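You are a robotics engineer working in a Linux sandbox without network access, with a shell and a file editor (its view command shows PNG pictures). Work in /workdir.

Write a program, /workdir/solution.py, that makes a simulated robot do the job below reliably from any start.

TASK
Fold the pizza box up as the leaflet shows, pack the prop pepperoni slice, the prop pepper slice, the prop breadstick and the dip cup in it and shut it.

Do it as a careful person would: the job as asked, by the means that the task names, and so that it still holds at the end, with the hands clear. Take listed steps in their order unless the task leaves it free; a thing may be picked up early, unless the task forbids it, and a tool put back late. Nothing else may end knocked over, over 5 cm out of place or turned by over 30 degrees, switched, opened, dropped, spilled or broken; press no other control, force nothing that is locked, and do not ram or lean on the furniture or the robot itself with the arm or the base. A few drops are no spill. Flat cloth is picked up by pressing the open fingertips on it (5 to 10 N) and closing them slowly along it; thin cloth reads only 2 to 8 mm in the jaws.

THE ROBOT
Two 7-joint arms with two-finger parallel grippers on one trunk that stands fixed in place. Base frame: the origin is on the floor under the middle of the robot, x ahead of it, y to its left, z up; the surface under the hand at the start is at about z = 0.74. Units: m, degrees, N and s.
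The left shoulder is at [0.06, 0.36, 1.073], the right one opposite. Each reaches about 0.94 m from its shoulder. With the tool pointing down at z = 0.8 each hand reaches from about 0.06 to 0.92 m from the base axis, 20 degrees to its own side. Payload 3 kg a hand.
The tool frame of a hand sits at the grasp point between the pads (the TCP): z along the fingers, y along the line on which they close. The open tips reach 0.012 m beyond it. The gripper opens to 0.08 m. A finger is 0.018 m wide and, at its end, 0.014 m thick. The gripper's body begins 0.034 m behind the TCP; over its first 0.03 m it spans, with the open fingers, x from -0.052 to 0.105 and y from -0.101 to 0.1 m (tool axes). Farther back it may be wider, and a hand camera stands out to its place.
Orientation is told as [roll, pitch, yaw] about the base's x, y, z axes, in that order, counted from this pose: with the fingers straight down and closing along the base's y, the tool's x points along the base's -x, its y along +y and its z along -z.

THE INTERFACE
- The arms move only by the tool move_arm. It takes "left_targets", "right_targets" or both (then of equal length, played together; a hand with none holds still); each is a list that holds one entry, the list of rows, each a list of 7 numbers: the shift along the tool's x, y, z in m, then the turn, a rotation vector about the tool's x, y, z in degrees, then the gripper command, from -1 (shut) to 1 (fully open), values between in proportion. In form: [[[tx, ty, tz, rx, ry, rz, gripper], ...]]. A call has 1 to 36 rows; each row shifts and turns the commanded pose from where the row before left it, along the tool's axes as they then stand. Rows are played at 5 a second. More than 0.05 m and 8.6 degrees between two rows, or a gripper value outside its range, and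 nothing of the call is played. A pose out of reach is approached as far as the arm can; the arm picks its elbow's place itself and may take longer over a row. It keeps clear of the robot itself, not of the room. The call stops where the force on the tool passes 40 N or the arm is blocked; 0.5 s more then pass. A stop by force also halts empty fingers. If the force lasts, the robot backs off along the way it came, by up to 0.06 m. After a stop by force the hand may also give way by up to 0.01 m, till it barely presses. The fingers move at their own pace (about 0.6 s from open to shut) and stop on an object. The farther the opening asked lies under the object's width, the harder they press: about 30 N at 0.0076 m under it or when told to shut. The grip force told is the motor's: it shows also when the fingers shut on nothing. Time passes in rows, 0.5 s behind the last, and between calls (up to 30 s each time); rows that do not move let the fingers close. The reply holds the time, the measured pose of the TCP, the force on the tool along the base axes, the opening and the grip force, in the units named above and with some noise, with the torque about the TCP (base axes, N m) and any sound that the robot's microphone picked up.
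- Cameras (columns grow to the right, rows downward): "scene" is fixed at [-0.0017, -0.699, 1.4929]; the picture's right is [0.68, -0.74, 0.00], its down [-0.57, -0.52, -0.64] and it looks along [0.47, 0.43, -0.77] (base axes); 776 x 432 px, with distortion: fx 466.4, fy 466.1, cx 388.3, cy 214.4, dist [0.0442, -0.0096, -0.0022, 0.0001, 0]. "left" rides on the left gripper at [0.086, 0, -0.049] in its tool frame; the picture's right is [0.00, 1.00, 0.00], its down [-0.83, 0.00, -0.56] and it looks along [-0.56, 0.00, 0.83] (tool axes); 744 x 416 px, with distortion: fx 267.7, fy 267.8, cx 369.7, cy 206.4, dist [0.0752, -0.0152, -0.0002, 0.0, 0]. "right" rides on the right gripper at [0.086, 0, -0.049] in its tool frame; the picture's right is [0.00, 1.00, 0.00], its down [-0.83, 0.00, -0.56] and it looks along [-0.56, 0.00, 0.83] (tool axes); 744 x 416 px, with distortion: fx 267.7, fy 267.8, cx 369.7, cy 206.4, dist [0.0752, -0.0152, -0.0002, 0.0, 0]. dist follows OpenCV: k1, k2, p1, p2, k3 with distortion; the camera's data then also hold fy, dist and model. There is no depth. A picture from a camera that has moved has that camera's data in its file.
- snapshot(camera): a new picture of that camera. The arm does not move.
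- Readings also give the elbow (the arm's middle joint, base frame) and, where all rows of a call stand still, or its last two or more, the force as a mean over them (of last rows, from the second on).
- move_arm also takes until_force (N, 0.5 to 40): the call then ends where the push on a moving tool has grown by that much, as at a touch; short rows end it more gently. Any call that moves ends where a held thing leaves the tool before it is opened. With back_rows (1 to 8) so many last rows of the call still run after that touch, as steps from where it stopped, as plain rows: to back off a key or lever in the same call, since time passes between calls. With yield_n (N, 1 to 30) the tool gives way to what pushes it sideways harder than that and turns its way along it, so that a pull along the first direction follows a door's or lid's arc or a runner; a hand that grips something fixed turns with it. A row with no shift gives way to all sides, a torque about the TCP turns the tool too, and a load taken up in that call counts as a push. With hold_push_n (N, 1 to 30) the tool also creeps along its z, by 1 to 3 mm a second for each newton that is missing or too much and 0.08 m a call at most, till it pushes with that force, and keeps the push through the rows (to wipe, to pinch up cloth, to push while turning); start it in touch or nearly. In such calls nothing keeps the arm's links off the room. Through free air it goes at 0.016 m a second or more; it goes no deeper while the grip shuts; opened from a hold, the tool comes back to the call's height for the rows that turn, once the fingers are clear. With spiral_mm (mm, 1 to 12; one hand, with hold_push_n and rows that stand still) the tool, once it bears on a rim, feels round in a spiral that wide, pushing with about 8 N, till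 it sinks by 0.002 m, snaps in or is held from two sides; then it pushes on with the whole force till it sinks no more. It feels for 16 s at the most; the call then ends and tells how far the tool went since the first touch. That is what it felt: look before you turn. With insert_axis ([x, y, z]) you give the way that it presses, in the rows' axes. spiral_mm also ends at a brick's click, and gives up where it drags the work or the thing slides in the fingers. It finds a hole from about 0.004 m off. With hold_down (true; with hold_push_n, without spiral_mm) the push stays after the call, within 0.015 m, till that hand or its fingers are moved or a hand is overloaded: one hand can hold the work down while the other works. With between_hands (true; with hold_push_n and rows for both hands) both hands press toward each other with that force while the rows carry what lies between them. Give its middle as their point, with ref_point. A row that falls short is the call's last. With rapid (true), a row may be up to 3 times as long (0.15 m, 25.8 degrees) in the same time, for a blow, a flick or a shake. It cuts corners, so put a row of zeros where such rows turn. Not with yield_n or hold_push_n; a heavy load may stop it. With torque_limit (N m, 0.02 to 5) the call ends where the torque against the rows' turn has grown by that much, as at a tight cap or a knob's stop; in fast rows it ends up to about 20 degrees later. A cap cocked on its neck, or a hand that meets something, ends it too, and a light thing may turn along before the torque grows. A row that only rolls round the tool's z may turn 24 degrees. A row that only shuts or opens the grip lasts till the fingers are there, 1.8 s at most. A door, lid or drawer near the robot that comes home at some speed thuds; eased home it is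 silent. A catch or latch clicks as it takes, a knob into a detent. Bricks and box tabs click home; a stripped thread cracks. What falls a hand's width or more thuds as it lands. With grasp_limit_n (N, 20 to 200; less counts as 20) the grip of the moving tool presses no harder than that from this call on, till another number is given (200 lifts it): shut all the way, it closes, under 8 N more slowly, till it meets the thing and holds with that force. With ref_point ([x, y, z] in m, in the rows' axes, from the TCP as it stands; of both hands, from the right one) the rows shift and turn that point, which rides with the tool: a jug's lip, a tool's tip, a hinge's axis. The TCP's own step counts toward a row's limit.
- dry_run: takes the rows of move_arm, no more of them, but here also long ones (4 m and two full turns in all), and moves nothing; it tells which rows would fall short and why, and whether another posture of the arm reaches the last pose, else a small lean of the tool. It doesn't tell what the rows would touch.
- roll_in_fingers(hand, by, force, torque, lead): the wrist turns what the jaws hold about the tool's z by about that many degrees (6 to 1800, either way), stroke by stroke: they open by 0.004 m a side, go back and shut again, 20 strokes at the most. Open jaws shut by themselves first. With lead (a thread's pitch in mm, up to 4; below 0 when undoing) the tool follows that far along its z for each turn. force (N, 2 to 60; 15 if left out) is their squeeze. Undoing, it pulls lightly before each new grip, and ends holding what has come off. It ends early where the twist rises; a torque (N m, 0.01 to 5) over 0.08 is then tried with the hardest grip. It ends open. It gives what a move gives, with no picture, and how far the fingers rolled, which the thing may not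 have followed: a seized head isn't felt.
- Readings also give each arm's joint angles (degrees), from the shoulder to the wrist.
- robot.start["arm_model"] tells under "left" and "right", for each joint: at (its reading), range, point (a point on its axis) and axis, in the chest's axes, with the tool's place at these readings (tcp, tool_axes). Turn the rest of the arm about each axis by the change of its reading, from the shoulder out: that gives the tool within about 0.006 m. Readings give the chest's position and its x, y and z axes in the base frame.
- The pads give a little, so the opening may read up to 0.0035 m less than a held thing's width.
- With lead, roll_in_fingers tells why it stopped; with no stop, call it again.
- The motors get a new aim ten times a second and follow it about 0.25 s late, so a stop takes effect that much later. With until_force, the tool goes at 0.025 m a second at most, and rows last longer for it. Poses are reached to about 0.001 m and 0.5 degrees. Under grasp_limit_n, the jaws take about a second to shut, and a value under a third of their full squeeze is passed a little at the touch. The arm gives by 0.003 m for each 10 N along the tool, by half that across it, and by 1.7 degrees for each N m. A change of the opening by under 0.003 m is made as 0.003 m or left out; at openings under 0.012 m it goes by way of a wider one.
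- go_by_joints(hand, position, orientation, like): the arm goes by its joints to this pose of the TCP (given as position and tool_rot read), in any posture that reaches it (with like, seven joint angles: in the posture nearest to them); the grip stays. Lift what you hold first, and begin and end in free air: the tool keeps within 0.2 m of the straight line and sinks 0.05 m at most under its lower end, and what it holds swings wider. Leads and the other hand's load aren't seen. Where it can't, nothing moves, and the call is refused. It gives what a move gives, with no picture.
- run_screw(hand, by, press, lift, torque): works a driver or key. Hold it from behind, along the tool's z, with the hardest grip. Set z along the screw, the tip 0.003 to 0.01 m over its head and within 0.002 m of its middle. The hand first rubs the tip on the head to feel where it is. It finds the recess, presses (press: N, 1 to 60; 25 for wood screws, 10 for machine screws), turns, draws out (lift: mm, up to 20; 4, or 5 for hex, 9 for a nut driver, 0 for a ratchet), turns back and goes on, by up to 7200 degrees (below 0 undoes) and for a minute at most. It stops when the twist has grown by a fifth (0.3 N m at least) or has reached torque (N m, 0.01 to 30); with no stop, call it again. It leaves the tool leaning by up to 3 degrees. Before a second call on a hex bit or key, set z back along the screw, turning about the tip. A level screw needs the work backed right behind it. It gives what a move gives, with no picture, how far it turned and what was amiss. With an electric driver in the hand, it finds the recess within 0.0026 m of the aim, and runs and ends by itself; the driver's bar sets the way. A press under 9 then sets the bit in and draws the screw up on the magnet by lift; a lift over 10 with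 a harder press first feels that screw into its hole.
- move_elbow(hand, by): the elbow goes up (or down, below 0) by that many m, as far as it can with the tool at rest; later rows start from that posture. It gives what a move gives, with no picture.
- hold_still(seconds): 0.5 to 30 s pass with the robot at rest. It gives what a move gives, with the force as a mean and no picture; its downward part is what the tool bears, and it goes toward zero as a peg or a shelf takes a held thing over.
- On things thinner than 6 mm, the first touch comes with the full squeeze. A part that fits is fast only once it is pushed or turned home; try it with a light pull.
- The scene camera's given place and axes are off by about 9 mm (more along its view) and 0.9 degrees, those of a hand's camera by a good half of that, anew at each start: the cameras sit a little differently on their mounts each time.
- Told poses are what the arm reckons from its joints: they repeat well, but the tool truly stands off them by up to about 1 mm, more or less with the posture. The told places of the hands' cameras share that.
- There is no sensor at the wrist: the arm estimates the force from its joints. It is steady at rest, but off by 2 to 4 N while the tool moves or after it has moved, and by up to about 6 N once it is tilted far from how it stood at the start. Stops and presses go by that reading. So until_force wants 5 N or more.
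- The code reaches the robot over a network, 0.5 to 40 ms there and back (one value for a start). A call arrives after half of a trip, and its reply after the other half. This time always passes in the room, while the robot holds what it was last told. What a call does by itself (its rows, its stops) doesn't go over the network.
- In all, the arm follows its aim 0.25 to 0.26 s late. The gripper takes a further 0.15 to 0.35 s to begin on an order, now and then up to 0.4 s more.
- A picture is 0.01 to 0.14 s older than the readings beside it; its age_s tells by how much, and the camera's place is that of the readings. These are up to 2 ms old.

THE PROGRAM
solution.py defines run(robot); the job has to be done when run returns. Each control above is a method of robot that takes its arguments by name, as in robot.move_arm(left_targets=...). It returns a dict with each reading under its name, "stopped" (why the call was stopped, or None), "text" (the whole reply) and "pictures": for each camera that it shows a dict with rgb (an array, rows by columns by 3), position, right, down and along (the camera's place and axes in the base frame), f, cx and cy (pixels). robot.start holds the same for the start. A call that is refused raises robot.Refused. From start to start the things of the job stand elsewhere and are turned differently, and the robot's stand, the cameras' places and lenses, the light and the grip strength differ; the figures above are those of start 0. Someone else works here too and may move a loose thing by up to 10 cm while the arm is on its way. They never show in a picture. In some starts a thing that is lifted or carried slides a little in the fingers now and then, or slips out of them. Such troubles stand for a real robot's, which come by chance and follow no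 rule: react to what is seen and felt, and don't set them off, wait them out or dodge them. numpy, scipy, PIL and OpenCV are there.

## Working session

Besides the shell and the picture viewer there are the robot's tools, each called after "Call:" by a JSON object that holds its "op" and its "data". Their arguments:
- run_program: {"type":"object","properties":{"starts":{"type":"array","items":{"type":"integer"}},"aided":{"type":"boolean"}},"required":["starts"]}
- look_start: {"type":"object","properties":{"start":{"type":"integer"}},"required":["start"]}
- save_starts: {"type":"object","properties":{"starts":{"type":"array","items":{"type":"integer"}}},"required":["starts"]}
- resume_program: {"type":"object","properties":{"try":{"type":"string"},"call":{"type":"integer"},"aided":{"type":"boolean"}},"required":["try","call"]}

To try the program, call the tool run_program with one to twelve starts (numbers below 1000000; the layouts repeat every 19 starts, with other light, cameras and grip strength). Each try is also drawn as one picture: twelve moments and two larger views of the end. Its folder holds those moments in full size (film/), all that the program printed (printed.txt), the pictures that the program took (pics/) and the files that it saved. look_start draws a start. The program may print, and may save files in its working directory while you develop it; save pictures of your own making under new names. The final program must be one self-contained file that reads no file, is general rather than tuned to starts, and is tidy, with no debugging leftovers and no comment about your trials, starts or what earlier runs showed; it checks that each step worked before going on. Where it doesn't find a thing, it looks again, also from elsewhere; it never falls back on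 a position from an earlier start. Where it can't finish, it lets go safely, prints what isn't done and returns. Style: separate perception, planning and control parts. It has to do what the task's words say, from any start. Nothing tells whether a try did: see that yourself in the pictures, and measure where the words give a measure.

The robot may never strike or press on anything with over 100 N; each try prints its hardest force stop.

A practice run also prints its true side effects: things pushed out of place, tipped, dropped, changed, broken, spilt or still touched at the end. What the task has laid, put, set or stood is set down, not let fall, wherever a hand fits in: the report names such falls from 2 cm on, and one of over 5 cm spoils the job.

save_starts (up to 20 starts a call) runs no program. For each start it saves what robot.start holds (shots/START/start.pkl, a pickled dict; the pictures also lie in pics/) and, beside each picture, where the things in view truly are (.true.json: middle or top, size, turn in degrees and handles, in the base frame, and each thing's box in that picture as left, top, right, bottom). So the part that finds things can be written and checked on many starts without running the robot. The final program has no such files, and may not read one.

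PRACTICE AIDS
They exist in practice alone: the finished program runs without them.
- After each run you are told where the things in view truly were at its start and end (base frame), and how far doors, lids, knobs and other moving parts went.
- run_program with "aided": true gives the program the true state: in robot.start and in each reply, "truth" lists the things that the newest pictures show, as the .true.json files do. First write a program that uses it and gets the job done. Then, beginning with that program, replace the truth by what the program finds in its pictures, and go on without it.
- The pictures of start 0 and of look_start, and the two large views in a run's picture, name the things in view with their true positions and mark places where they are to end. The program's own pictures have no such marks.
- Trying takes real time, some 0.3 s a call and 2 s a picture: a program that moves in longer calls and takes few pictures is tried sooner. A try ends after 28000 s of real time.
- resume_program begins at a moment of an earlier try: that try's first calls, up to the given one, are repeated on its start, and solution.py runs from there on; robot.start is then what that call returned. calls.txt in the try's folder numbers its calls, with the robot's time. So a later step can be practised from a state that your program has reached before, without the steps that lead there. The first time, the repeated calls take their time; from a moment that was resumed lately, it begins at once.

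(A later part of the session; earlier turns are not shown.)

Call:
{"op": "run_program", "data": {"starts": [112,113,114,115,116,117,118,120,122,123,124,125]}}

```text
start 112: the program ran to its end; ended at 885 s after 476 calls; force stops 0; side effects: none; picture: runs/100_start112/film.png
truly, at the start (base frame, m): pizza box middle [0.636, -0.1, 0.741], turned 164.0 degrees; prop pepperoni slice middle [0.744, 0.214, 0.751], turned 155.0 degrees; pizza box inside top [0.636, -0.102, 0.743], turned 164.0 degrees; prop pepper slice middle [0.873, 0.287, 0.751], turned 67.0 degrees; prop breadstick middle [0.732, 0.391, 0.751], turned 45.0 degrees; dip cup middle [0.562, 0.352, 0.753], turned 148.0 degrees; pizza box right side middle [0.524, -0.068, 0.741], turned to 0.0 degrees (shut 90.0, open 0.0); pizza box right back ear middle [0.49, -0.185, 0.741], turned to 0.0 degrees (shut 90.0, open 0.0); pizza box right front ear middle [0.558, 0.05, 0.741], turned to -0.0 degrees (shut 90.0, open 0.0); pizza box back wall middle [0.602, -0.218, 0.741], turned to -0.0 degrees (shut 90.0, open 0.0); pizza box front wall middle [0.67, 0.017, 0.741], turned to -0.0 degrees (shut 90.0, open 0.0); pizza box wall top middle [0.678, 0.045, 0.741], turned to -0.0 degrees (shut 90.0, open 0.0); pizza box right lid wing middle [0.466, -0.304, 0.741], turned to 0.0 degrees (shut 90.0, open 0.0); pizza box inner wall middle [0.686, 0.072, 0.741], turned to 0.0 degrees (shut 90.0, open 0.0); pizza box left side middle [0.749, -0.133, 0.741], turned to 0.0 degrees (shut 90.0, open 0.0); pizza box lid middle [0.57, -0.33, 0.741], turned to 0.0 degrees (shut 90.0, open 0.0)
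truly, at the end (base frame, m): pizza box middle [0.533, 0.142, 0.741], turned -178.0 degrees; pizza box wall top middle [0.53, 0.236, 0.793], turned to 82.0 degrees (shut 90.0, open 0.0); pizza box front wall middle [0.53, 0.239, 0.767], turned to 89.5 degrees (shut 90.0, open 0.0); pizza box inner wall middle [0.53, 0.232, 0.768], turned to 97.1 degrees (shut 90.0, open 0.0); pizza box lid flap middle [0.53, 0.228, 0.766], turned to 85.8 degrees (shut 90.0, open 0.0); pizza box lid middle [0.534, 0.135, 0.79], turned to 94.0 degrees (shut 90.0, open 0.0); pizza box right side middle [0.442, 0.139, 0.767], turned to 89.8 degrees (shut 90.0, open 0.0); pizza box right lid wing middle [0.448, 0.135, 0.77], turned to 95.3 degrees (shut 90.0, open 0.0); pizza box left lid wing middle [0.619, 0.142, 0.77], turned to 94.7 degrees (shut 90.0, open 0.0); pizza box left side middle [0.625, 0.146, 0.767], turned to 89.5 degrees (shut 90.0, open 0.0); pizza box right back ear middle [0.474, 0.047, 0.767], turned to 89.5 degrees (shut 90.0, open 0.0); pizza box back wall middle [0.537, 0.045, 0.767], turned to 87.7 degrees (shut 90.0, open 0.0)
truly, parts that move: pizza box right side turns from 90 (shut) to 0 (open) degrees: 0 at the start, 0 to 143.6 on the way, 89.8 at the end; pizza box right back ear turns from 90 (shut) to 0 (open) degrees: 0 at the start, -20.6 to 149.7 on the way, 89.5 at the end; pizza box right front ear turns from 90 (shut) to 0 (open) degrees: -0 at the start, -20.7 to 149.7 on the way, 89.6 at the end; pizza box back wall turns from 90 (shut) to 0 (open) degrees: -0 at the start, -1 to 90.5 on the way, 87.7 at the end; pizza box front wall turns from 90 (shut) to 0 (open) degrees: -0 at the start, -0 to 91.2 on the way, 89.5 at the end; pizza box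 wall top turns from 90 (shut) to 0 (open) degrees: -0 at the start, -0 to 98.3 on the way, 82 at the end; pizza box right lid wing turns from 90 (shut) to 0 (open) degrees: 0 at the start, 0 to 160 on the way, 95.3 at the end; pizza box inner wall turns from 90 (shut) to 0 (open) degrees: 0 at the start, 0 to 109.1 on the way, 97.1 at the end
pack the breadstick: stopped in row 4 (left hand): the held thing left the tool; the commanded pose is now the measured one
The box is folded, packed and shut.

start 113: the program ran to its end; ended at 776 s after 424 calls; force stops 0; side effects: none; picture: runs/100_start113/film.png
truly, at the start (base frame, m): pizza box middle [0.524, -0.144, 0.741], turned -170.0 degrees; prop pepperoni slice middle [0.861, 0.182, 0.751], turned 161.0 degrees; pizza box inside top [0.524, -0.146, 0.743], turned -170.0 degrees; prop pepper slice middle [0.727, 0.154, 0.751], turned 60.0 degrees; prop breadstick middle [0.772, -0.083, 0.751], turned -6.0 degrees; dip cup middle [0.736, 0.028, 0.753], turned -133.0 degrees; pizza box back wall middle [0.545, -0.265, 0.741], turned to -0.0 degrees (shut 90.0, open 0.0); pizza box right back ear middle [0.43, -0.285, 0.741], turned to 0.0 degrees (shut 90.0, open 0.0); pizza box right side middle [0.409, -0.165, 0.741], turned to 0.0 degrees (shut 90.0, open 0.0); pizza box left back ear middle [0.66, -0.244, 0.741], turned to 0.0 degrees (shut 90.0, open 0.0); pizza box left side middle [0.639, -0.124, 0.741], turned to 0.0 degrees (shut 90.0, open 0.0); pizza box lid middle [0.565, -0.38, 0.741], turned to 0.0 degrees (shut 90.0, open 0.0); pizza box right lid wing middle [0.46, -0.402, 0.741], turned to 0.0 degrees (shut 90.0, open 0.0); pizza box front wall middle [0.503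, -0.024, 0.741], turned to -0.0 degrees (shut 90.0, open 0.0); pizza box right front ear middle [0.388, -0.044, 0.741], turned to -0.0 degrees (shut 90.0, open 0.0); pizza box wall top middle [0.498, 0.004, 0.741], turned to -0.0 degrees (shut 90.0, open 0.0)
truly, at the end (base frame, m): pizza box middle [0.49, 0.094, 0.741], turned -179.0 degrees; prop pepperoni slice middle [0.923, 0.16, 0.751], turned 159.0 degrees; pizza box inside top [0.491, 0.092, 0.743], turned -179.0 degrees; prop pepper slice middle [0.727, 0.154, 0.751], turned 60.0 degrees; prop breadstick middle [0.772, -0.083, 0.751], turned -6.0 degrees; dip cup middle [0.736, 0.028, 0.753], turned -133.0 degrees; pizza box wall top middle [0.488, 0.187, 0.793], turned to 84.4 degrees (shut 90.0, open 0.0); pizza box right front ear middle [0.426, 0.186, 0.767], turned to 89.6 degrees (shut 90.0, open 0.0); pizza box lid flap middle [0.496, -0.145, 0.932], turned to 77.9 degrees (shut 90.0, open 0.0); pizza box front wall middle [0.488, 0.19, 0.767], turned to 89.5 degrees (shut 90.0, open 0.0); pizza box inner wall middle [0.488, 0.183, 0.768], turned to 94.7 degrees (shut 90.0, open 0.0); pizza box left front ear middle [0.551, 0.189, 0.768], turned to 89.6 degrees (shut 90.0, open 0.0); pizza box right side middle [0.399, 0.091, 0.767], turned to 89.5 degrees (shut 90.0, open 0.0); pizza box right lid wing middle [0.409, -0.089, 0.86], turned to 94.6 degrees (shut 90.0, open 0.0); pizza box lid middle [0.495, -0.1, 0.845], turned to 10.8 degrees (shut 90.0, open 0.0); pizza box left side middle [0.582, 0.096, 0.767], turned to 89.0 degrees (shut 90.0, open 0.0)
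truly, parts that move: pizza box back wall turns from 90 (shut) to 0 (open) degrees: -0 at the start, -0.6 to 39.7 on the way, 39.7 at the end; pizza box right back ear turns from 90 (shut) to 0 (open) degrees: 0 at the start, -17.2 to 151.9 on the way, 90 at the end; pizza box right side turns from 90 (shut) to 0 (open) degrees: 0 at the start, 0 to 142.3 on the way, 89.5 at the end; pizza box left back ear turns from 90 (shut) to 0 (open) degrees: 0 at the start, -27.9 to 148.3 on the way, 87.9 at the end; pizza box left side turns from 90 (shut) to 0 (open) degrees: 0 at the start, 0 to 146.7 on the way, 89 at the end; pizza box lid turns from 90 (shut) to 0 (open) degrees: 0 at the start, -1.6 to 26.6 on the way, 10.8 at the end; pizza box right lid wing turns from 90 (shut) to 0 (open) degrees: 0 at the start, 0 to 158.7 on the way, 94.6 at the end; pizza box front wall turns from 90 (shut) to 0 (open) degrees: -0 at the start, -0.1 to 91.2 on the way, 89.5 at the end
pack the pepperoni slice: the prop is not where it was seen
pack the pepperoni slice: a pose was out of reach
pack the pepperoni slice: a pose was out of reach
pack the pepperoni slice: a pose was out of reach
pack the pepperoni slice: a pose was out of reach
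pack the pepperoni slice: a pose was out of reach
Stopped: could not pack the pepperoni slice. Not done: pack the props, shut the box.

start 114: the program ran to its end; ended at 983 s after 531 calls; force stops 0; side effects: none; picture: runs/100_start114/film.png
truly, at the start (base frame, m): pizza box middle [0.456, -0.199, 0.741], turned 151.0 degrees; prop pepperoni slice middle [0.454, 0.226, 0.751], turned 161.0 degrees; pizza box inside top [0.455, -0.2, 0.743], turned 151.0 degrees; prop pepper slice middle [0.678, 0.07, 0.751], turned 87.0 degrees; prop breadstick middle [0.653, 0.163, 0.751], turned 122.0 degrees; dip cup middle [0.371, 0.108, 0.753], turned -60.0 degrees; pizza box left side middle [0.558, -0.256, 0.741], turned to 0.0 degrees (shut 90.0, open 0.0); pizza box left front ear middle [0.618, -0.15, 0.741], turned to -0.0 degrees (shut 90.0, open 0.0); pizza box left back ear middle [0.498, -0.362, 0.741], turned to 0.0 degrees (shut 90.0, open 0.0); pizza box front wall middle [0.516, -0.092, 0.741], turned to -0.0 degrees (shut 90.0, open 0.0); pizza box back wall middle [0.395, -0.305, 0.741], turned to -0.0 degrees (shut 90.0, open 0.0); pizza box wall top middle [0.53, -0.067, 0.741], turned to -0.0 degrees (shut 90.0, open 0.0); pizza box inner wall middle [0.544, -0.043, 0.741], turned to 0.0 degrees (shut 90.0, open 0.0); pizza box right side middle [0.353, -0.141, 0.741], turned to 0.0 degrees (shut 90.0, open 0.0); leaflet middle [0.853, -0.268, 0.873], turned -86.0 degrees; pizza box left lid wing middle [0.429, -0.463, 0.741], turned to 0.0 degrees (shut 90.0, open 0.0)
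truly, at the end (base frame, m): pizza box middle [0.491, 0.093, 0.741], turned -178.0 degrees; pizza box wall top middle [0.489, 0.187, 0.793], turned to 84.6 degrees (shut 90.0, open 0.0); pizza box right front ear middle [0.427, 0.185, 0.767], turned to 89.6 degrees (shut 90.0, open 0.0); pizza box front wall middle [0.489, 0.19, 0.767], turned to 89.5 degrees (shut 90.0, open 0.0); pizza box inner wall middle [0.489, 0.183, 0.768], turned to 94.5 degrees (shut 90.0, open 0.0); pizza box lid flap middle [0.489, 0.179, 0.766], turned to 85.9 degrees (shut 90.0, open 0.0); pizza box lid middle [0.492, 0.086, 0.79], turned to 93.9 degrees (shut 90.0, open 0.0); pizza box right lid wing middle [0.406, 0.087, 0.77], turned to 94.9 degrees (shut 90.0, open 0.0); pizza box right side middle [0.4, 0.091, 0.767], turned to 89.8 degrees (shut 90.0, open 0.0); pizza box left side middle [0.583, 0.096, 0.767], turned to 89.5 degrees (shut 90.0, open 0.0); pizza box right back ear middle [0.431, -0.002, 0.767], turned to 89.5 degrees (shut 90.0, open 0.0); pizza box back wall middle [0.494, -0.004, 0.767], turned to 87.6 degrees (shut 90.0, open 0.0)
truly, parts that move: pizza box left side turns from 90 (shut) to 0 (open) degrees: 0 at the start, 0 to 146.6 on the way, 89.5 at the end; pizza box left front ear turns from 90 (shut) to 0 (open) degrees: -0 at the start, -27.9 to 150.4 on the way, 89.6 at the end; pizza box left back ear turns from 90 (shut) to 0 (open) degrees: 0 at the start, -27.9 to 148.1 on the way, 89.4 at the end; pizza box front wall turns from 90 (shut) to 0 (open) degrees: -0 at the start, -0 to 91.2 on the way, 89.5 at the end; pizza box back wall turns from 90 (shut) to 0 (open) degrees: -0 at the start, -0.9 to 90.5 on the way, 87.6 at the end; pizza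 box wall top turns from 90 (shut) to 0 (open) degrees: -0 at the start, -0 to 97.8 on the way, 84.6 at the end; pizza box inner wall turns from 90 (shut) to 0 (open) degrees: 0 at the start, 0 to 108.8 on the way, 94.5 at the end; pizza box right side turns from 90 (shut) to 0 (open) degrees: 0 at the start, 0 to 142.1 on the way, 89.8 at the end
The box is folded, packed and shut.

start 115: the program ran to its end; ended at 869 s after 473 calls; force stops 0; side effects: none; picture: runs/100_start115/film.png
truly, at the start (base frame, m): pizza box middle [0.555, -0.224, 0.741], turned 174.0 degrees; prop pepperoni slice middle [0.566, 0.167, 0.751], turned 0.0 degrees; pizza box inside top [0.554, -0.226, 0.743], turned 174.0 degrees; prop pepper slice middle [0.709, 0.087, 0.751], turned -121.0 degrees; prop breadstick middle [0.54, 0.056, 0.751], turned -166.0 degrees; dip cup middle [0.737, 0.233, 0.753], turned -179.0 degrees; pizza box right side middle [0.438, -0.213, 0.741], turned to 0.0 degrees (shut 90.0, open 0.0); pizza box right back ear middle [0.426, -0.334, 0.741], turned to 0.0 degrees (shut 90.0, open 0.0); pizza box back wall middle [0.542, -0.346, 0.741], turned to -0.0 degrees (shut 90.0, open 0.0); pizza box right front ear middle [0.45, -0.091, 0.741], turned to -0.0 degrees (shut 90.0, open 0.0); pizza box front wall middle [0.567, -0.103, 0.741], turned to -0.0 degrees (shut 90.0, open 0.0); pizza box right lid wing middle [0.424, -0.455, 0.741], turned to 0.0 degrees (shut 90.0, open 0.0); pizza box wall top middle [0.57, -0.074, 0.741], turned to -0.0 degrees (shut 90.0, open 0.0); pizza box left side middle [0.671, -0.236, 0.741], turned to 0.0 degrees (shut 90.0, open 0.0); pizza box lid middle [0.531, -0.462, 0.741], turned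 to 0.0 degrees (shut 90.0, open 0.0); pizza box left back ear middle [0.659, -0.357, 0.741], turned to 0.0 degrees (shut 90.0, open 0.0)
truly, at the end (base frame, m): pizza box wall top middle [0.485, 0.188, 0.793], turned to 84.7 degrees (shut 90.0, open 0.0); pizza box right front ear middle [0.422, 0.185, 0.767], turned to 89.6 degrees (shut 90.0, open 0.0); pizza box front wall middle [0.484, 0.191, 0.767], turned to 89.5 degrees (shut 90.0, open 0.0); pizza box inner wall middle [0.485, 0.184, 0.768], turned to 94.4 degrees (shut 90.0, open 0.0); pizza box lid flap middle [0.485, 0.18, 0.765], turned to 87.7 degrees (shut 90.0, open 0.0); pizza box lid middle [0.488, 0.089, 0.789], turned to 92.5 degrees (shut 90.0, open 0.0); pizza box right lid wing middle [0.403, 0.088, 0.769], turned to 95.4 degrees (shut 90.0, open 0.0); pizza box right side middle [0.396, 0.091, 0.767], turned to 89.5 degrees (shut 90.0, open 0.0); pizza box left side middle [0.58, 0.098, 0.767], turned to 89.5 degrees (shut 90.0, open 0.0); pizza box right back ear middle [0.429, -0.002, 0.767], turned to 89.6 degrees (shut 90.0, open 0.0); pizza box back wall middle [0.492, -0.002, 0.767], turned to 89.6 degrees (shut 90.0, open 0.0)
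truly, parts that move: pizza box right side turns from 90 (shut) to 0 (open) degrees: 0 at the start, 0 to 141.6 on the way, 89.5 at the end; pizza box right back ear turns from 90 (shut) to 0 (open) degrees: 0 at the start, -14.6 to 151.4 on the way, 89.6 at the end; pizza box back wall turns from 90 (shut) to 0 (open) degrees: -0 at the start, -0.8 to 90.5 on the way, 89.6 at the end; pizza box right front ear turns from 90 (shut) to 0 (open) degrees: -0 at the start, -14.6 to 150.6 on the way, 89.6 at the end; pizza box front wall turns from 90 (shut) to 0 (open) degrees: -0 at the start, -0 to 91.2 on the way, 89.5 at the end; pizza box right lid wing turns from 90 (shut) to 0 (open) degrees: 0 at the start, 0 to 160 on the way, 95.4 at the end; pizza box wall top turns from 90 (shut) to 0 (open) degrees: -0 at the start, -0 to 97.9 on the way, 84.7 at the end; pizza box left side turns from 90 (shut) to 0 (open) degrees: 0 at the start, 0 to 146.6 on the way, 89.5 at the end
The box is folded, packed and shut.

start 116: the program ran to its end; ended at 929 s after 498 calls; force stops 0; side effects: none; picture: runs/100_start116/film.png
truly, at the start (base frame, m): pizza box middle [0.619, -0.096, 0.741], turned 175.0 degrees; prop pepperoni slice middle [0.863, 0.255, 0.751], turned -178.0 degrees; pizza box inside top [0.619, -0.098, 0.743], turned 175.0 degrees; prop pepper slice middle [0.635, 0.196, 0.751], turned -89.0 degrees; prop breadstick middle [0.702, 0.346, 0.751], turned 120.0 degrees; dip cup middle [0.475, 0.231, 0.753], turned 51.0 degrees; pizza box back wall middle [0.609, -0.218, 0.741], turned to -0.0 degrees (shut 90.0, open 0.0); pizza box left side middle [0.736, -0.105, 0.741], turned to 0.0 degrees (shut 90.0, open 0.0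); pizza box right side middle [0.502, -0.086, 0.741], turned to 0.0 degrees (shut 90.0, open 0.0); pizza box front wall middle [0.629, 0.026, 0.741], turned to -0.0 degrees (shut 90.0, open 0.0); pizza box left back ear middle [0.726, -0.227, 0.741], turned to 0.0 degrees (shut 90.0, open 0.0); pizza box right back ear middle [0.493, -0.208, 0.741], turned to 0.0 degrees (shut 90.0, open 0.0); pizza box wall top middle [0.631, 0.055, 0.741], turned to -0.0 degrees (shut 90.0, open 0.0); pizza box left front ear middle [0.745, 0.017, 0.741], turned to -0.0 degrees (shut 90.0, open 0.0); pizza box right front ear middle [0.512, 0.036, 0.741], turned to -0.0 degrees (shut 90.0, open 0.0); pizza box inner wall middle [0.633, 0.083, 0.741], turned to 0.0 degrees (shut 90.0, open 0.0)
truly, at the end (base frame, m): pizza box wall top middle [0.484, 0.187, 0.793], turned to 85.4 degrees (shut 90.0, open 0.0); pizza box right front ear middle [0.421, 0.184, 0.767], turned to 89.6 degrees (shut 90.0, open 0.0); pizza box front wall middle [0.484, 0.19, 0.767], turned to 89.5 degrees (shut 90.0, open 0.0); pizza box inner wall middle [0.484, 0.183, 0.768], turned to 93.8 degrees (shut 90.0, open 0.0); pizza box lid flap middle [0.484, 0.179, 0.765], turned to 87.4 degrees (shut 90.0, open 0.0); pizza box lid middle [0.487, 0.087, 0.789], turned to 92.7 degrees (shut 90.0, open 0.0); pizza box right lid wing middle [0.402, 0.087, 0.769], turned to 95.4 degrees (shut 90.0, open 0.0); pizza box right side middle [0.395, 0.09, 0.767], turned to 89.5 degrees (shut 90.0, open 0.0); pizza box left side middle [0.579, 0.096, 0.767], turned to 89.5 degrees (shut 90.0, open 0.0); pizza box right back ear middle [0.427, -0.002, 0.767], turned to 89.6 degrees (shut 90.0, open 0.0); pizza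 box back wall middle [0.49, -0.004, 0.767], turned to 89.4 degrees (shut 90.0, open 0.0)
truly, parts that move: pizza box back wall turns from 90 (shut) to 0 (open) degrees: -0 at the start, -0.7 to 90.5 on the way, 89.4 at the end; pizza box left side turns from 90 (shut) to 0 (open) degrees: 0 at the start, 0 to 146.6 on the way, 89.5 at the end; pizza box right side turns from 90 (shut) to 0 (open) degrees: 0 at the start, 0 to 142 on the way, 89.5 at the end; pizza box front wall turns from 90 (shut) to 0 (open) degrees: -0 at the start, -0 to 91.1 on the way, 89.5 at the end; pizza box left back ear turns from 90 (shut) to 0 (open) degrees: 0 at the start, -27.9 to 148.6 on the way, 89.6 at the end; pizza box right back ear turns from 90 (shut) to 0 (open) degrees: 0 at the start, -16.4 to 152.1 on the way, 89.6 at the end; pizza box wall top turns from 90 (shut) to 0 (open) degrees: -0 at the start, -0 to 97.8 on the way, 85.4 at the end; pizza box left front ear turns from 90 (shut) to 0 (open) degrees: -0 at the start, -27.9 to 148 on the way, 89.6 at the end
The box is folded, packed and shut.

start 117: the program ran to its end; ended at 886 s after 476 calls; force stops 0; side effects: none; picture: runs/100_start117/film.png
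truly, at the start (base frame, m): pizza box middle [0.643, -0.117, 0.741], turned 150.0 degrees; prop pepperoni slice middle [0.478, 0.217, 0.751], turned 111.0 degrees; pizza box inside top [0.643, -0.119, 0.743], turned 150.0 degrees; prop pepper slice middle [0.646, 0.308, 0.751], turned 128.0 degrees; prop breadstick middle [0.779, 0.35, 0.751], turned -109.0 degrees; dip cup middle [0.541, 0.36, 0.753], turned -30.0 degrees; pizza box right back ear middle [0.481, -0.164, 0.741], turned to 0.0 degrees (shut 90.0, open 0.0); pizza box right side middle [0.542, -0.058, 0.741], turned to 0.0 degrees (shut 90.0, open 0.0); pizza box right lid wing middle [0.429, -0.273, 0.741], turned to 0.0 degrees (shut 90.0, open 0.0); pizza box right front ear middle [0.604, 0.047, 0.741], turned to -0.0 degrees (shut 90.0, open 0.0); pizza box back wall middle [0.582, -0.223, 0.741], turned to -0.0 degrees (shut 90.0, open 0.0); pizza box lid middle [0.523, -0.324, 0.741], turned to 0.0 degrees (shut 90.0, open 0.0); pizza box front wall middle [0.705, -0.012, 0.741], turned to -0.0 degrees (shut 90.0, open 0.0)
truly, at the end (base frame, m): pizza box middle [0.489, 0.092, 0.741], turned -178.0 degrees; pizza box wall top middle [0.485, 0.186, 0.793], turned to 83.5 degrees (shut 90.0, open 0.0); pizza box right front ear middle [0.423, 0.183, 0.767], turned to 89.6 degrees (shut 90.0, open 0.0); pizza box front wall middle [0.485, 0.189, 0.767], turned to 89.5 degrees (shut 90.0, open 0.0); pizza box inner wall middle [0.485, 0.182, 0.768], turned to 95.6 degrees (shut 90.0, open 0.0); pizza box lid flap middle [0.485, 0.177, 0.766], turned to 86.0 degrees (shut 90.0, open 0.0); pizza box lid middle [0.489, 0.085, 0.79], turned to 93.8 degrees (shut 90.0, open 0.0); pizza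 box right lid wing middle [0.403, 0.085, 0.77], turned to 93.6 degrees (shut 90.0, open 0.0); pizza box right side middle [0.397, 0.088, 0.767], turned to 89.5 degrees (shut 90.0, open 0.0); pizza box left side middle [0.581, 0.096, 0.767], turned to 89.5 degrees (shut 90.0, open 0.0); pizza box right back ear middle [0.43, -0.004, 0.767], turned to 89.7 degrees (shut 90.0, open 0.0); pizza box back wall middle [0.493, -0.005, 0.767], turned to 87.9 degrees (shut 90.0, open 0.0)
truly, parts that move: pizza box right back ear turns from 90 (shut) to 0 (open) degrees: 0 at the start, -19.4 to 152.3 on the way, 89.7 at the end; pizza box right side turns from 90 (shut) to 0 (open) degrees: 0 at the start, 0 to 143.1 on the way, 89.5 at the end; pizza box right lid wing turns from 90 (shut) to 0 (open) degrees: 0 at the start, 0 to 157.2 on the way, 93.6 at the end; pizza box right front ear turns from 90 (shut) to 0 (open) degrees: -0 at the start, -19.5 to 151.4 on the way, 89.6 at the end; pizza box back wall turns from 90 (shut) to 0 (open) degrees: -0 at the start, -0.7 to 90.5 on the way, 87.9 at the end; pizza box lid turns from 90 (shut) to 0 (open) degrees: 0 at the start, -1.6 to 93.8 on the way, 93.8 at the end; pizza box front wall turns from 90 (shut) to 0 (open) degrees: -0 at the start, -0 to 91.2 on the way, 89.5 at the end; pizza box lid flap turns from 90 (shut) to 0 (open) degrees: 0 at the start, 0 to 132.8 on the way, 86 at the end
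clear the props away: the prop is not where it was seen
The box is folded, packed and shut.

start 118: the program ran to its end; ended at 866 s after 470 calls; force stops 0; side effects: none; picture: runs/100_start118/film.png
truly, at the start (base frame, m): pizza box middle [0.577, -0.093, 0.741], turned 178.0 degrees; prop pepperoni slice middle [0.571, 0.389, 0.751], turned 32.0 degrees; pizza box inside top [0.577, -0.095, 0.743], turned 178.0 degrees; prop pepper slice middle [0.692, 0.187, 0.751], turned -151.0 degrees; prop breadstick middle [0.502, 0.203, 0.751], turned -101.0 degrees; dip cup middle [0.365, 0.243, 0.753], turned 131.0 degrees; pizza box back wall middle [0.574, -0.215, 0.741], turned to -0.0 degrees (shut 90.0, open 0.0); pizza box right side middle [0.46, -0.09, 0.741], turned to 0.0 degrees (shut 90.0, open 0.0); pizza box left side middle [0.694, -0.096, 0.741], turned to 0.0 degrees (shut 90.0, open 0.0); pizza box front wall middle [0.58, 0.029, 0.741], turned to -0.0 degrees (shut 90.0, open 0.0); pizza box right back ear middle [0.457, -0.211, 0.741], turned to 0.0 degrees (shut 90.0, open 0.0); pizza box left back ear middle [0.691, -0.218, 0.741], turned to 0.0 degrees (shut 90.0, open 0.0); pizza box wall top middle [0.581, 0.058, 0.741], turned to -0.0 degrees (shut 90.0, open 0.0); pizza box right front ear middle [0.463, 0.033, 0.741], turned to -0.0 degrees (shut 90.0, open 0.0); pizza box left front ear middle [0.697, 0.026, 0.741], turned to -0.0 degrees (shut 90.0, open 0.0); pizza box inner wall middle [0.582, 0.087, 0.741], turned to 0.0 degrees (shut 90.0, open 0.0)
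truly, at the end (base frame, m): pizza box middle [0.492, 0.096, 0.741], turned -178.0 degrees; pizza box wall top middle [0.488, 0.189, 0.793], turned to 84.2 degrees (shut 90.0, open 0.0); pizza box right front ear middle [0.426, 0.187, 0.767], turned to 89.6 degrees (shut 90.0, open 0.0); pizza box lid flap middle [0.488, 0.181, 0.773], turned to 87.5 degrees (shut 90.0, open 0.0); pizza box front wall middle [0.488, 0.193, 0.767], turned to 89.5 degrees (shut 90.0, open 0.0); pizza box inner wall middle [0.488, 0.185, 0.768], turned to 94.9 degrees (shut 90.0, open 0.0); pizza box lid middle [0.492, 0.089, 0.793], turned to 92.1 degrees (shut 90.0, open 0.0); pizza box right lid wing middle [0.406, 0.089, 0.773], turned to 94.6 degrees (shut 90.0, open 0.0); pizza box right side middle [0.4, 0.092, 0.767], turned to 89.9 degrees (shut 90.0, open 0.0); pizza box left side middle [0.583, 0.099, 0.767], turned to 89.5 degrees (shut 90.0, open 0.0); pizza box right back ear middle [0.432, 0.0, 0.767], turned to 89.5 degrees (shut 90.0, open 0.0); pizza box back wall middle [0.495, -0.002, 0.767], turned to 87.5 degrees (shut 90.0, open 0.0)
truly, parts that move: pizza box back wall turns from 90 (shut) to 0 (open) degrees: -0 at the start, -0.8 to 90.5 on the way, 87.5 at the end; pizza box right side turns from 90 (shut) to 0 (open) degrees: 0 at the start, 0 to 142.3 on the way, 89.9 at the end; pizza box left side turns from 90 (shut) to 0 (open) degrees: 0 at the start, 0 to 146.3 on the way, 89.5 at the end; pizza box front wall turns from 90 (shut) to 0 (open) degrees: -0 at the start, -0 to 91.2 on the way, 89.5 at the end; pizza box right back ear turns from 90 (shut) to 0 (open) degrees: 0 at the start, -17.2 to 147.9 on the way, 89.5 at the end; pizza box left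 back ear turns from 90 (shut) to 0 (open) degrees: 0 at the start, -27.9 to 151.1 on the way, 89.6 at the end; pizza box wall top turns from 90 (shut) to 0 (open) degrees: -0 at the start, -0.1 to 98 on the way, 84.2 at the end; pizza box right front ear turns from 90 (shut) to 0 (open) degrees: -0 at the start, -17.3 to 148.1 on the way, 89.6 at the end
The box is folded, packed and shut.

start 120: the program ran to its end; ended at 969 s after 522 calls; force stops 0; side effects: none; picture: runs/100_start120/film.png
truly, at the start (base frame, m): pizza box middle [0.645, -0.218, 0.741], turned 179.0 degrees; prop pepperoni slice middle [0.489, 0.01, 0.751], turned -38.0 degrees; pizza box inside top [0.645, -0.22, 0.743], turned 179.0 degrees; prop pepper slice middle [0.884, 0.08, 0.751], turned -9.0 degrees; prop breadstick middle [0.602, 0.091, 0.751], turned 55.0 degrees; dip cup middle [0.72, 0.073, 0.753], turned -36.0 degrees; pizza box right back ear middle [0.526, -0.338, 0.741], turned to 0.0 degrees (shut 90.0, open 0.0); pizza box right side middle [0.528, -0.216, 0.741], turned to 0.0 degrees (shut 90.0, open 0.0); pizza box back wall middle [0.643, -0.34, 0.741], turned to -0.0 degrees (shut 90.0, open 0.0); pizza box right lid wing middle [0.534, -0.459, 0.741], turned to 0.0 degrees (shut 90.0, open 0.0); pizza box right front ear middle [0.53, -0.094, 0.741], turned to -0.0 degrees (shut 90.0, open 0.0); pizza box lid middle [0.641, -0.457, 0.741], turned to 0.0 degrees (shut 90.0, open 0.0); pizza box front wall middle [0.647, -0.096, 0.741], turned to -0.0 degrees (shut 90.0, open 0.0); pizza box wall top middle [0.648, -0.067, 0.741], turned to -0.0 degrees (shut 90.0, open 0.0); pizza box left back ear middle [0.76, -0.342, 0.741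], turned to 0.0 degrees (shut 90.0, open 0.0); pizza box left side middle [0.762, -0.22, 0.741], turned to 0.0 degrees (shut 90.0, open 0.0)
truly, at the end (base frame, m): pizza box middle [0.489, 0.089, 0.741], turned -179.0 degrees; pizza box wall top middle [0.487, 0.183, 0.793], turned to 82.2 degrees (shut 90.0, open 0.0); pizza box right front ear middle [0.425, 0.181, 0.767], turned to 89.6 degrees (shut 90.0, open 0.0); pizza box front wall middle [0.487, 0.186, 0.767], turned to 89.5 degrees (shut 90.0, open 0.0); pizza box inner wall middle [0.487, 0.179, 0.768], turned to 96.9 degrees (shut 90.0, open 0.0); pizza box lid flap middle [0.487, 0.174, 0.765], turned to 85.5 degrees (shut 90.0, open 0.0); pizza box lid middle [0.489, 0.082, 0.789], turned to 94.3 degrees (shut 90.0, open 0.0); pizza box right side middle [0.397, 0.088, 0.767], turned to 89.6 degrees (shut 90.0, open 0.0); pizza box right lid wing middle [0.404, 0.083, 0.769], turned to 95.2 degrees (shut 90.0, open 0.0); pizza box left side middle [0.58, 0.091, 0.767], turned to 89.6 degrees (shut 90.0, open 0.0); pizza box right back ear middle [0.427, -0.005, 0.767], turned to 89.5 degrees (shut 90.0, open 0.0); pizza box back wall middle [0.49, -0.008, 0.767], turned to 87.8 degrees (shut 90.0, open 0.0)
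truly, parts that move: pizza box right back ear turns from 90 (shut) to 0 (open) degrees: 0 at the start, -19.4 to 149.6 on the way, 89.5 at the end; pizza box right side turns from 90 (shut) to 0 (open) degrees: 0 at the start, 0 to 143.1 on the way, 89.6 at the end; pizza box back wall turns from 90 (shut) to 0 (open) degrees: -0 at the start, -0.9 to 90.5 on the way, 87.8 at the end; pizza box right lid wing turns from 90 (shut) to 0 (open) degrees: 0 at the start, 0 to 160 on the way, 95.2 at the end; pizza box right front ear turns from 90 (shut) to 0 (open) degrees: -0 at the start, -19.4 to 148.5 on the way, 89.6 at the end; pizza box lid turns from 90 (shut) to 0 (open) degrees: 0 at the start, -1.6 to 94.3 on the way, 94.3 at the end; pizza box front wall turns from 90 (shut) to 0 (open) degrees: -0 at the start, -0 to 91.1 on the way, 89.5 at the end; pizza box wall top turns from 90 (shut) to 0 (open) degrees: -0 at the start, -0 to 98.1 on the way, 82.2 at the end
pack the pepper slice: stopped in row 4 (left hand): the held thing left the tool; the commanded pose is now the measured one
The box is folded, packed and shut.

start 122: the program ran to its end; ended at 993 s after 538 calls; force stops 0; side effects: none; picture: runs/100_start122/film.png
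truly, at the start (base frame, m): pizza box middle [0.645, -0.125, 0.741], turned -146.0 degrees; prop pepperoni slice middle [0.64, 0.156, 0.751], turned -128.0 degrees; pizza box inside top [0.646, -0.127, 0.743], turned -146.0 degrees; prop pepper slice middle [0.849, 0.175, 0.751], turned -16.0 degrees; prop breadstick middle [0.827, 0.062, 0.751], turned -27.0 degrees; dip cup middle [0.76, 0.222, 0.753], turned -15.0 degrees; pizza box right back ear middle [0.616, -0.291, 0.741], turned to 0.0 degrees (shut 90.0, open 0.0); pizza box back wall middle [0.713, -0.227, 0.741], turned to -0.0 degrees (shut 90.0, open 0.0); pizza box right side middle [0.548, -0.19, 0.741], turned to 0.0 degrees (shut 90.0, open 0.0); pizza box right lid wing middle [0.691, -0.386, 0.741], turned to 0.0 degrees (shut 90.0, open 0.0); pizza box lid middle [0.778, -0.324, 0.741], turned to 0.0 degrees (shut 90.0, open 0.0); pizza box left back ear middle [0.81, -0.161, 0.741], turned to 0.0 degrees (shut 90.0, open 0.0); pizza box left side middle [0.743, -0.06, 0.741], turned to 0.0 degrees (shut 90.0, open 0.0); pizza box right front ear middle [0.48, -0.088, 0.741], turned to -0.0 degrees (shut 90.0, open 0.0); pizza box front wall middle [0.577, -0.023, 0.741], turned to -0.0 degrees (shut 90.0, open 0.0); pizza box left lid wing middle [0.869, -0.267, 0.741], turned to 0.0 degrees (shut 90.0, open 0.0)
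truly, at the end (base frame, m): pizza box wall top middle [0.487, 0.189, 0.793], turned to 85.5 degrees (shut 90.0, open 0.0); pizza box right front ear middle [0.424, 0.186, 0.767], turned to 89.6 degrees (shut 90.0, open 0.0); pizza box front wall middle [0.487, 0.192, 0.767], turned to 89.5 degrees (shut 90.0, open 0.0); pizza box inner wall middle [0.487, 0.185, 0.768], turned to 93.7 degrees (shut 90.0, open 0.0); pizza box lid flap middle [0.487, 0.181, 0.765], turned to 88.1 degrees (shut 90.0, open 0.0); pizza box lid middle [0.491, 0.09, 0.789], turned to 92.1 degrees (shut 90.0, open 0.0); pizza box right lid wing middle [0.406, 0.089, 0.769], turned to 94.8 degrees (shut 90.0, open 0.0); pizza box right side middle [0.399, 0.091, 0.767], turned to 89.5 degrees (shut 90.0, open 0.0); pizza box left lid wing middle [0.577, 0.096, 0.769], turned to 93.1 degrees (shut 90.0, open 0.0); pizza box left side middle [0.582, 0.099, 0.767], turned to 89.5 degrees (shut 90.0, open 0.0); pizza box right back ear middle [0.432, -0.001, 0.767], turned to 89.6 degrees (shut 90.0, open 0.0); pizza box back wall middle [0.495, -0.001, 0.767], turned to 89.9 degrees (shut 90.0, open 0.0)
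truly, parts that move: pizza box right back ear turns from 90 (shut) to 0 (open) degrees: 0 at the start, -17.9 to 151.8 on the way, 89.6 at the end; pizza box back wall turns from 90 (shut) to 0 (open) degrees: -0 at the start, -0.9 to 90.5 on the way, 89.9 at the end; pizza box right side turns from 90 (shut) to 0 (open) degrees: 0 at the start, -0.1 to 142.6 on the way, 89.5 at the end; pizza box right lid wing turns from 90 (shut) to 0 (open) degrees: 0 at the start, 0 to 159 on the way, 94.8 at the end; pizza box lid turns from 90 (shut) to 0 (open) degrees: 0 at the start, -1.6 to 92.1 on the way, 92.1 at the end; pizza box left back ear turns from 90 (shut) to 0 (open) degrees: 0 at the start, -27.9 to 148.9 on the way, 89.6 at the end; pizza box left side turns from 90 (shut) to 0 (open) degrees: 0 at the start, -0.1 to 146.7 on the way, 89.5 at the end; pizza box right front ear turns from 90 (shut) to 0 (open) degrees: -0 at the start, -18 to 149.9 on the way, 89.6 at the end
pack the pepper slice: the prop is not where it was seen
The box is folded, packed and shut.

start 123: the program ran to its end; ended at 953 s after 518 calls; force stops 0; side effects: none; picture: runs/100_start123/film.png
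truly, at the start (base frame, m): pizza box middle [0.561, -0.149, 0.741], turned -148.0 degrees; prop pepperoni slice middle [0.809, 0.056, 0.751], turned -153.0 degrees; pizza box inside top [0.562, -0.15, 0.743], turned -148.0 degrees; prop pepper slice middle [0.699, 0.054, 0.751], turned -107.0 degrees; prop breadstick middle [0.699, 0.206, 0.751], turned -41.0 degrees; dip cup middle [0.584, 0.103, 0.753], turned -127.0 degrees; pizza box right side middle [0.462, -0.211, 0.741], turned to 0.0 degrees (shut 90.0, open 0.0); pizza box right back ear middle [0.527, -0.314, 0.741], turned to 0.0 degrees (shut 90.0, open 0.0); pizza box back wall middle [0.626, -0.253, 0.741], turned to -0.0 degrees (shut 90.0, open 0.0); pizza box left front ear middle [0.595, 0.017, 0.741], turned to -0.0 degrees (shut 90.0, open 0.0); pizza box right front ear middle [0.397, -0.107, 0.741], turned to -0.0 degrees (shut 90.0, open 0.0); pizza box front wall middle [0.496, -0.045, 0.741], turned to -0.0 degrees (shut 90.0, open 0.0); pizza box right lid wing middle [0.599, -0.411, 0.741], turned to 0.0 degrees (shut 90.0, open 0.0); pizza box left side middle [0.66, -0.087, 0.741], turned to 0.0 degrees (shut 90.0, open 0.0); pizza box wall top middle [0.481, -0.021, 0.741], turned to -0.0 degrees (shut 90.0, open 0.0); pizza box lid middle [0.688, -0.352, 0.741], turned to 0.0 degrees (shut 90.0, open 0.0)
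truly, at the end (base frame, m): pizza box middle [0.488, 0.095, 0.741], turned -178.0 degrees; pizza box wall top middle [0.484, 0.188, 0.793], turned to 83.1 degrees (shut 90.0, open 0.0); pizza box right front ear middle [0.422, 0.185, 0.767], turned to 89.6 degrees (shut 90.0, open 0.0); pizza box front wall middle [0.484, 0.192, 0.767], turned to 89.5 degrees (shut 90.0, open 0.0); pizza box inner wall middle [0.484, 0.184, 0.768], turned to 96.1 degrees (shut 90.0, open 0.0); pizza box lid flap middle [0.485, 0.18, 0.766], turned to 86.0 degrees (shut 90.0, open 0.0); pizza box lid middle [0.489, 0.088, 0.79], turned to 93.8 degrees (shut 90.0, open 0.0); pizza box right lid wing middle [0.403, 0.087, 0.77], turned to 95.4 degrees (shut 90.0, open 0.0); pizza box right side middle [0.397, 0.091, 0.767], turned to 89.5 degrees (shut 90.0, open 0.0); pizza box left lid wing middle [0.574, 0.094, 0.77], turned to 93.9 degrees (shut 90.0, open 0.0); pizza box left side middle [0.58, 0.099, 0.767], turned to 89.5 degrees (shut 90.0, open 0.0); pizza box right back ear middle [0.429, -0.001, 0.767], turned to 89.5 degrees (shut 90.0, open 0.0); pizza box back wall middle [0.492, -0.003, 0.767], turned to 87.8 degrees (shut 90.0, open 0.0)
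truly, parts that move: pizza box right side turns from 90 (shut) to 0 (open) degrees: 0 at the start, 0 to 141.7 on the way, 89.5 at the end; pizza box right back ear turns from 90 (shut) to 0 (open) degrees: 0 at the start, -14.7 to 151.6 on the way, 89.5 at the end; pizza box back wall turns from 90 (shut) to 0 (open) degrees: -0 at the start, -1 to 90.5 on the way, 87.8 at the end; pizza box left front ear turns from 90 (shut) to 0 (open) degrees: -0 at the start, -27.9 to 146.6 on the way, 89.6 at the end; pizza box right front ear turns from 90 (shut) to 0 (open) degrees: -0 at the start, -14.7 to 149.6 on the way, 89.6 at the end; pizza box front wall turns from 90 (shut) to 0 (open) degrees: -0 at the start, -0 to 91.1 on the way, 89.5 at the end; pizza box right lid wing turns from 90 (shut) to 0 (open) degrees: 0 at the start, 0 to 160.2 on the way, 95.4 at the end; pizza box left side turns from 90 (shut) to 0 (open) degrees: 0 at the start, 0 to 146.8 on the way, 89.5 at the end
pack the dip cup: the prop is not where it was seen
The box is folded, packed and shut.

start 124: the program ran to its end; ended at 975 s after 518 calls; force stops 0; side effects: none; picture: runs/100_start124/film.png
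truly, at the start (base frame, m): pizza box middle [0.468, -0.335, 0.741], turned -178.0 degrees; prop pepperoni slice middle [0.595, 0.032, 0.751], turned 152.0 degrees; pizza box inside top [0.468, -0.336, 0.743], turned -178.0 degrees; prop pepper slice middle [0.461, 0.044, 0.751], turned -16.0 degrees; prop breadstick middle [0.653, 0.13, 0.751], turned -54.0 degrees; dip cup middle [0.717, 0.036, 0.753], turned -40.0 degrees; pizza box left side middle [0.585, -0.331, 0.741], turned to 0.0 degrees (shut 90.0, open 0.0); pizza box left back ear middle [0.589, -0.452, 0.741], turned to 0.0 degrees (shut 90.0, open 0.0); pizza box left front ear middle [0.58, -0.208, 0.741], turned to -0.0 degrees (shut 90.0, open 0.0); leaflet middle [0.808, -0.284, 0.873], turned -94.0 degrees; pizza box back wall middle [0.472, -0.457, 0.741], turned to -0.0 degrees (shut 90.0, open 0.0); pizza box front wall middle [0.463, -0.212, 0.741], turned to -0.0 degrees (shut 90.0, open 0.0); pizza box wall top middle [0.462, -0.184, 0.741], turned to -0.0 degrees (shut 90.0, open 0.0); pizza box right side middle [0.351, -0.339, 0.741], turned to 0.0 degrees (shut 90.0, open 0.0); pizza box inner wall middle [0.461, -0.155, 0.741], turned to 0.0 degrees (shut 90.0, open 0.0); pizza box right back ear middle [0.355, -0.46, 0.741], turned to 0.0 degrees (shut 90.0, open 0.0)
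truly, at the end (base frame, m): pizza box wall top middle [0.442, 0.183, 0.793], turned to 85.5 degrees (shut 90.0, open 0.0); pizza box right front ear middle [0.38, 0.182, 0.767], turned to 89.6 degrees (shut 90.0, open 0.0); pizza box front wall middle [0.442, 0.187, 0.767], turned to 89.5 degrees (shut 90.0, open 0.0); pizza box inner wall middle [0.443, 0.18, 0.768], turned to 93.6 degrees (shut 90.0, open 0.0); pizza box lid flap middle [0.443, 0.175, 0.765], turned to 86.4 degrees (shut 90.0, open 0.0); pizza box lid middle [0.445, 0.084, 0.789], turned to 93.5 degrees (shut 90.0, open 0.0); pizza box right side middle [0.353, 0.087, 0.767], turned to 89.6 degrees (shut 90.0, open 0.0); pizza box right lid wing middle [0.36, 0.084, 0.769], turned to 94.6 degrees (shut 90.0, open 0.0); pizza box left lid wing middle [0.53, 0.089, 0.769], turned to 94.6 degrees (shut 90.0, open 0.0); pizza box left side middle [0.537, 0.092, 0.767], turned to 89.5 degrees (shut 90.0, open 0.0); pizza box right back ear middle [0.384, -0.005, 0.767], turned to 89.5 degrees (shut 90.0, open 0.0); pizza box back wall middle [0.448, -0.007, 0.767], turned to 88.5 degrees (shut 90.0, open 0.0)
truly, parts that move: pizza box left side turns from 90 (shut) to 0 (open) degrees: 0 at the start, 0 to 146.8 on the way, 89.5 at the end; pizza box left back ear turns from 90 (shut) to 0 (open) degrees: 0 at the start, -27.9 to 149.5 on the way, 89.5 at the end; pizza box left front ear turns from 90 (shut) to 0 (open) degrees: -0 at the start, -27.9 to 151.4 on the way, 89.6 at the end; pizza box back wall turns from 90 (shut) to 0 (open) degrees: -0 at the start, -0.9 to 90.5 on the way, 88.5 at the end; pizza box front wall turns from 90 (shut) to 0 (open) degrees: -0 at the start, -0 to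 91.1 on the way, 89.5 at the end; pizza box wall top turns from 90 (shut) to 0 (open) degrees: -0 at the start, -0 to 97.7 on the way, 85.5 at the end; pizza box right side turns from 90 (shut) to 0 (open) degrees: 0 at the start, 0 to 142.9 on the way, 89.6 at the end; pizza box inner wall turns from 90 (shut) to 0 (open) degrees: 0 at the start, 0 to 108.2 on the way, 93.6 at the end
pack the dip cup: the prop is not where it was seen
The box is folded, packed and shut.

start 125: the program ran to its end; ended at 884 s after 463 calls; force stops 0; side effects: none; picture: runs/100_start125/film.png
truly, at the start (base frame, m): pizza box middle [0.684, -0.244, 0.741], turned 178.0 degrees; prop pepperoni slice middle [0.575, 0.172, 0.751], turned 49.0 degrees; pizza box inside top [0.684, -0.246, 0.743], turned 178.0 degrees; prop pepper slice middle [0.8, 0.257, 0.751], turned 114.0 degrees; prop breadstick middle [0.674, 0.01, 0.751], turned -90.0 degrees; dip cup middle [0.775, 0.164, 0.753], turned -28.0 degrees; pizza box right side middle [0.567, -0.24, 0.741], turned to 0.0 degrees (shut 90.0, open 0.0); pizza box right back ear middle [0.563, -0.362, 0.741], turned to 0.0 degrees (shut 90.0, open 0.0); pizza box right front ear middle [0.572, -0.118, 0.741], turned to -0.0 degrees (shut 90.0, open 0.0); pizza box back wall middle [0.68, -0.366, 0.741], turned to -0.0 degrees (shut 90.0, open 0.0); pizza box right lid wing middle [0.569, -0.483, 0.741], turned to 0.0 degrees (shut 90.0, open 0.0); pizza box front wall middle [0.689, -0.122, 0.741], turned to -0.0 degrees (shut 90.0, open 0.0); pizza box wall top middle [0.69, -0.093, 0.741], turned to -0.0 degrees (shut 90.0, open 0.0); pizza box inner wall middle [0.691, -0.065, 0.741], turned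 to 0.0 degrees (shut 90.0, open 0.0); pizza box lid middle [0.676, -0.483, 0.741], turned to 0.0 degrees (shut 90.0, open 0.0); pizza box left side middle [0.802, -0.248, 0.741], turned to 0.0 degrees (shut 90.0, open 0.0)
truly, at the end (base frame, m): pizza box wall top middle [0.488, 0.186, 0.793], turned to 86.0 degrees (shut 90.0, open 0.0); pizza box right front ear middle [0.426, 0.184, 0.767], turned to 89.6 degrees (shut 90.0, open 0.0); pizza box front wall middle [0.488, 0.189, 0.767], turned to 89.5 degrees (shut 90.0, open 0.0); pizza box inner wall middle [0.489, 0.182, 0.768], turned to 93.1 degrees (shut 90.0, open 0.0); pizza box lid flap middle [0.489, 0.178, 0.765], turned to 88.1 degrees (shut 90.0, open 0.0); pizza box lid middle [0.491, 0.087, 0.789], turned to 92.1 degrees (shut 90.0, open 0.0); pizza box right lid wing middle [0.405, 0.088, 0.769], turned to 94.5 degrees (shut 90.0, open 0.0); pizza box right side middle [0.399, 0.09, 0.767], turned to 89.5 degrees (shut 90.0, open 0.0); pizza box left side middle [0.582, 0.094, 0.767], turned to 89.5 degrees (shut 90.0, open 0.0); pizza box right back ear middle [0.43, -0.003, 0.767], turned to 89.6 degrees (shut 90.0, open 0.0); pizza box back wall middle [0.493, -0.005, 0.767], turned to 89.9 degrees (shut 90.0, open 0.0)
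truly, parts that move: pizza box right side turns from 90 (shut) to 0 (open) degrees: 0 at the start, 0 to 143.1 on the way, 89.5 at the end; pizza box right back ear turns from 90 (shut) to 0 (open) degrees: 0 at the start, -19.3 to 149.3 on the way, 89.6 at the end; pizza box right front ear turns from 90 (shut) to 0 (open) degrees: -0 at the start, -19.3 to 149.4 on the way, 89.6 at the end; pizza box back wall turns from 90 (shut) to 0 (open) degrees: -0 at the start, -0.8 to 90.5 on the way, 89.9 at the end; pizza box right lid wing turns from 90 (shut) to 0 (open) degrees: 0 at the start, 0 to 158.6 on the way, 94.5 at the end; pizza box front wall turns from 90 (shut) to 0 (open) degrees: -0 at the start, -0 to 91.2 on the way, 89.5 at the end; pizza box wall top turns from 90 (shut) to 0 (open) degrees: -0 at the start, -0 to 98.1 on the way, 86 at the end; pizza box inner wall turns from 90 (shut) to 0 (open) degrees: 0 at the start, 0 to 106.9 on the way, 93.1 at the end
The box is folded, packed and shut.
```

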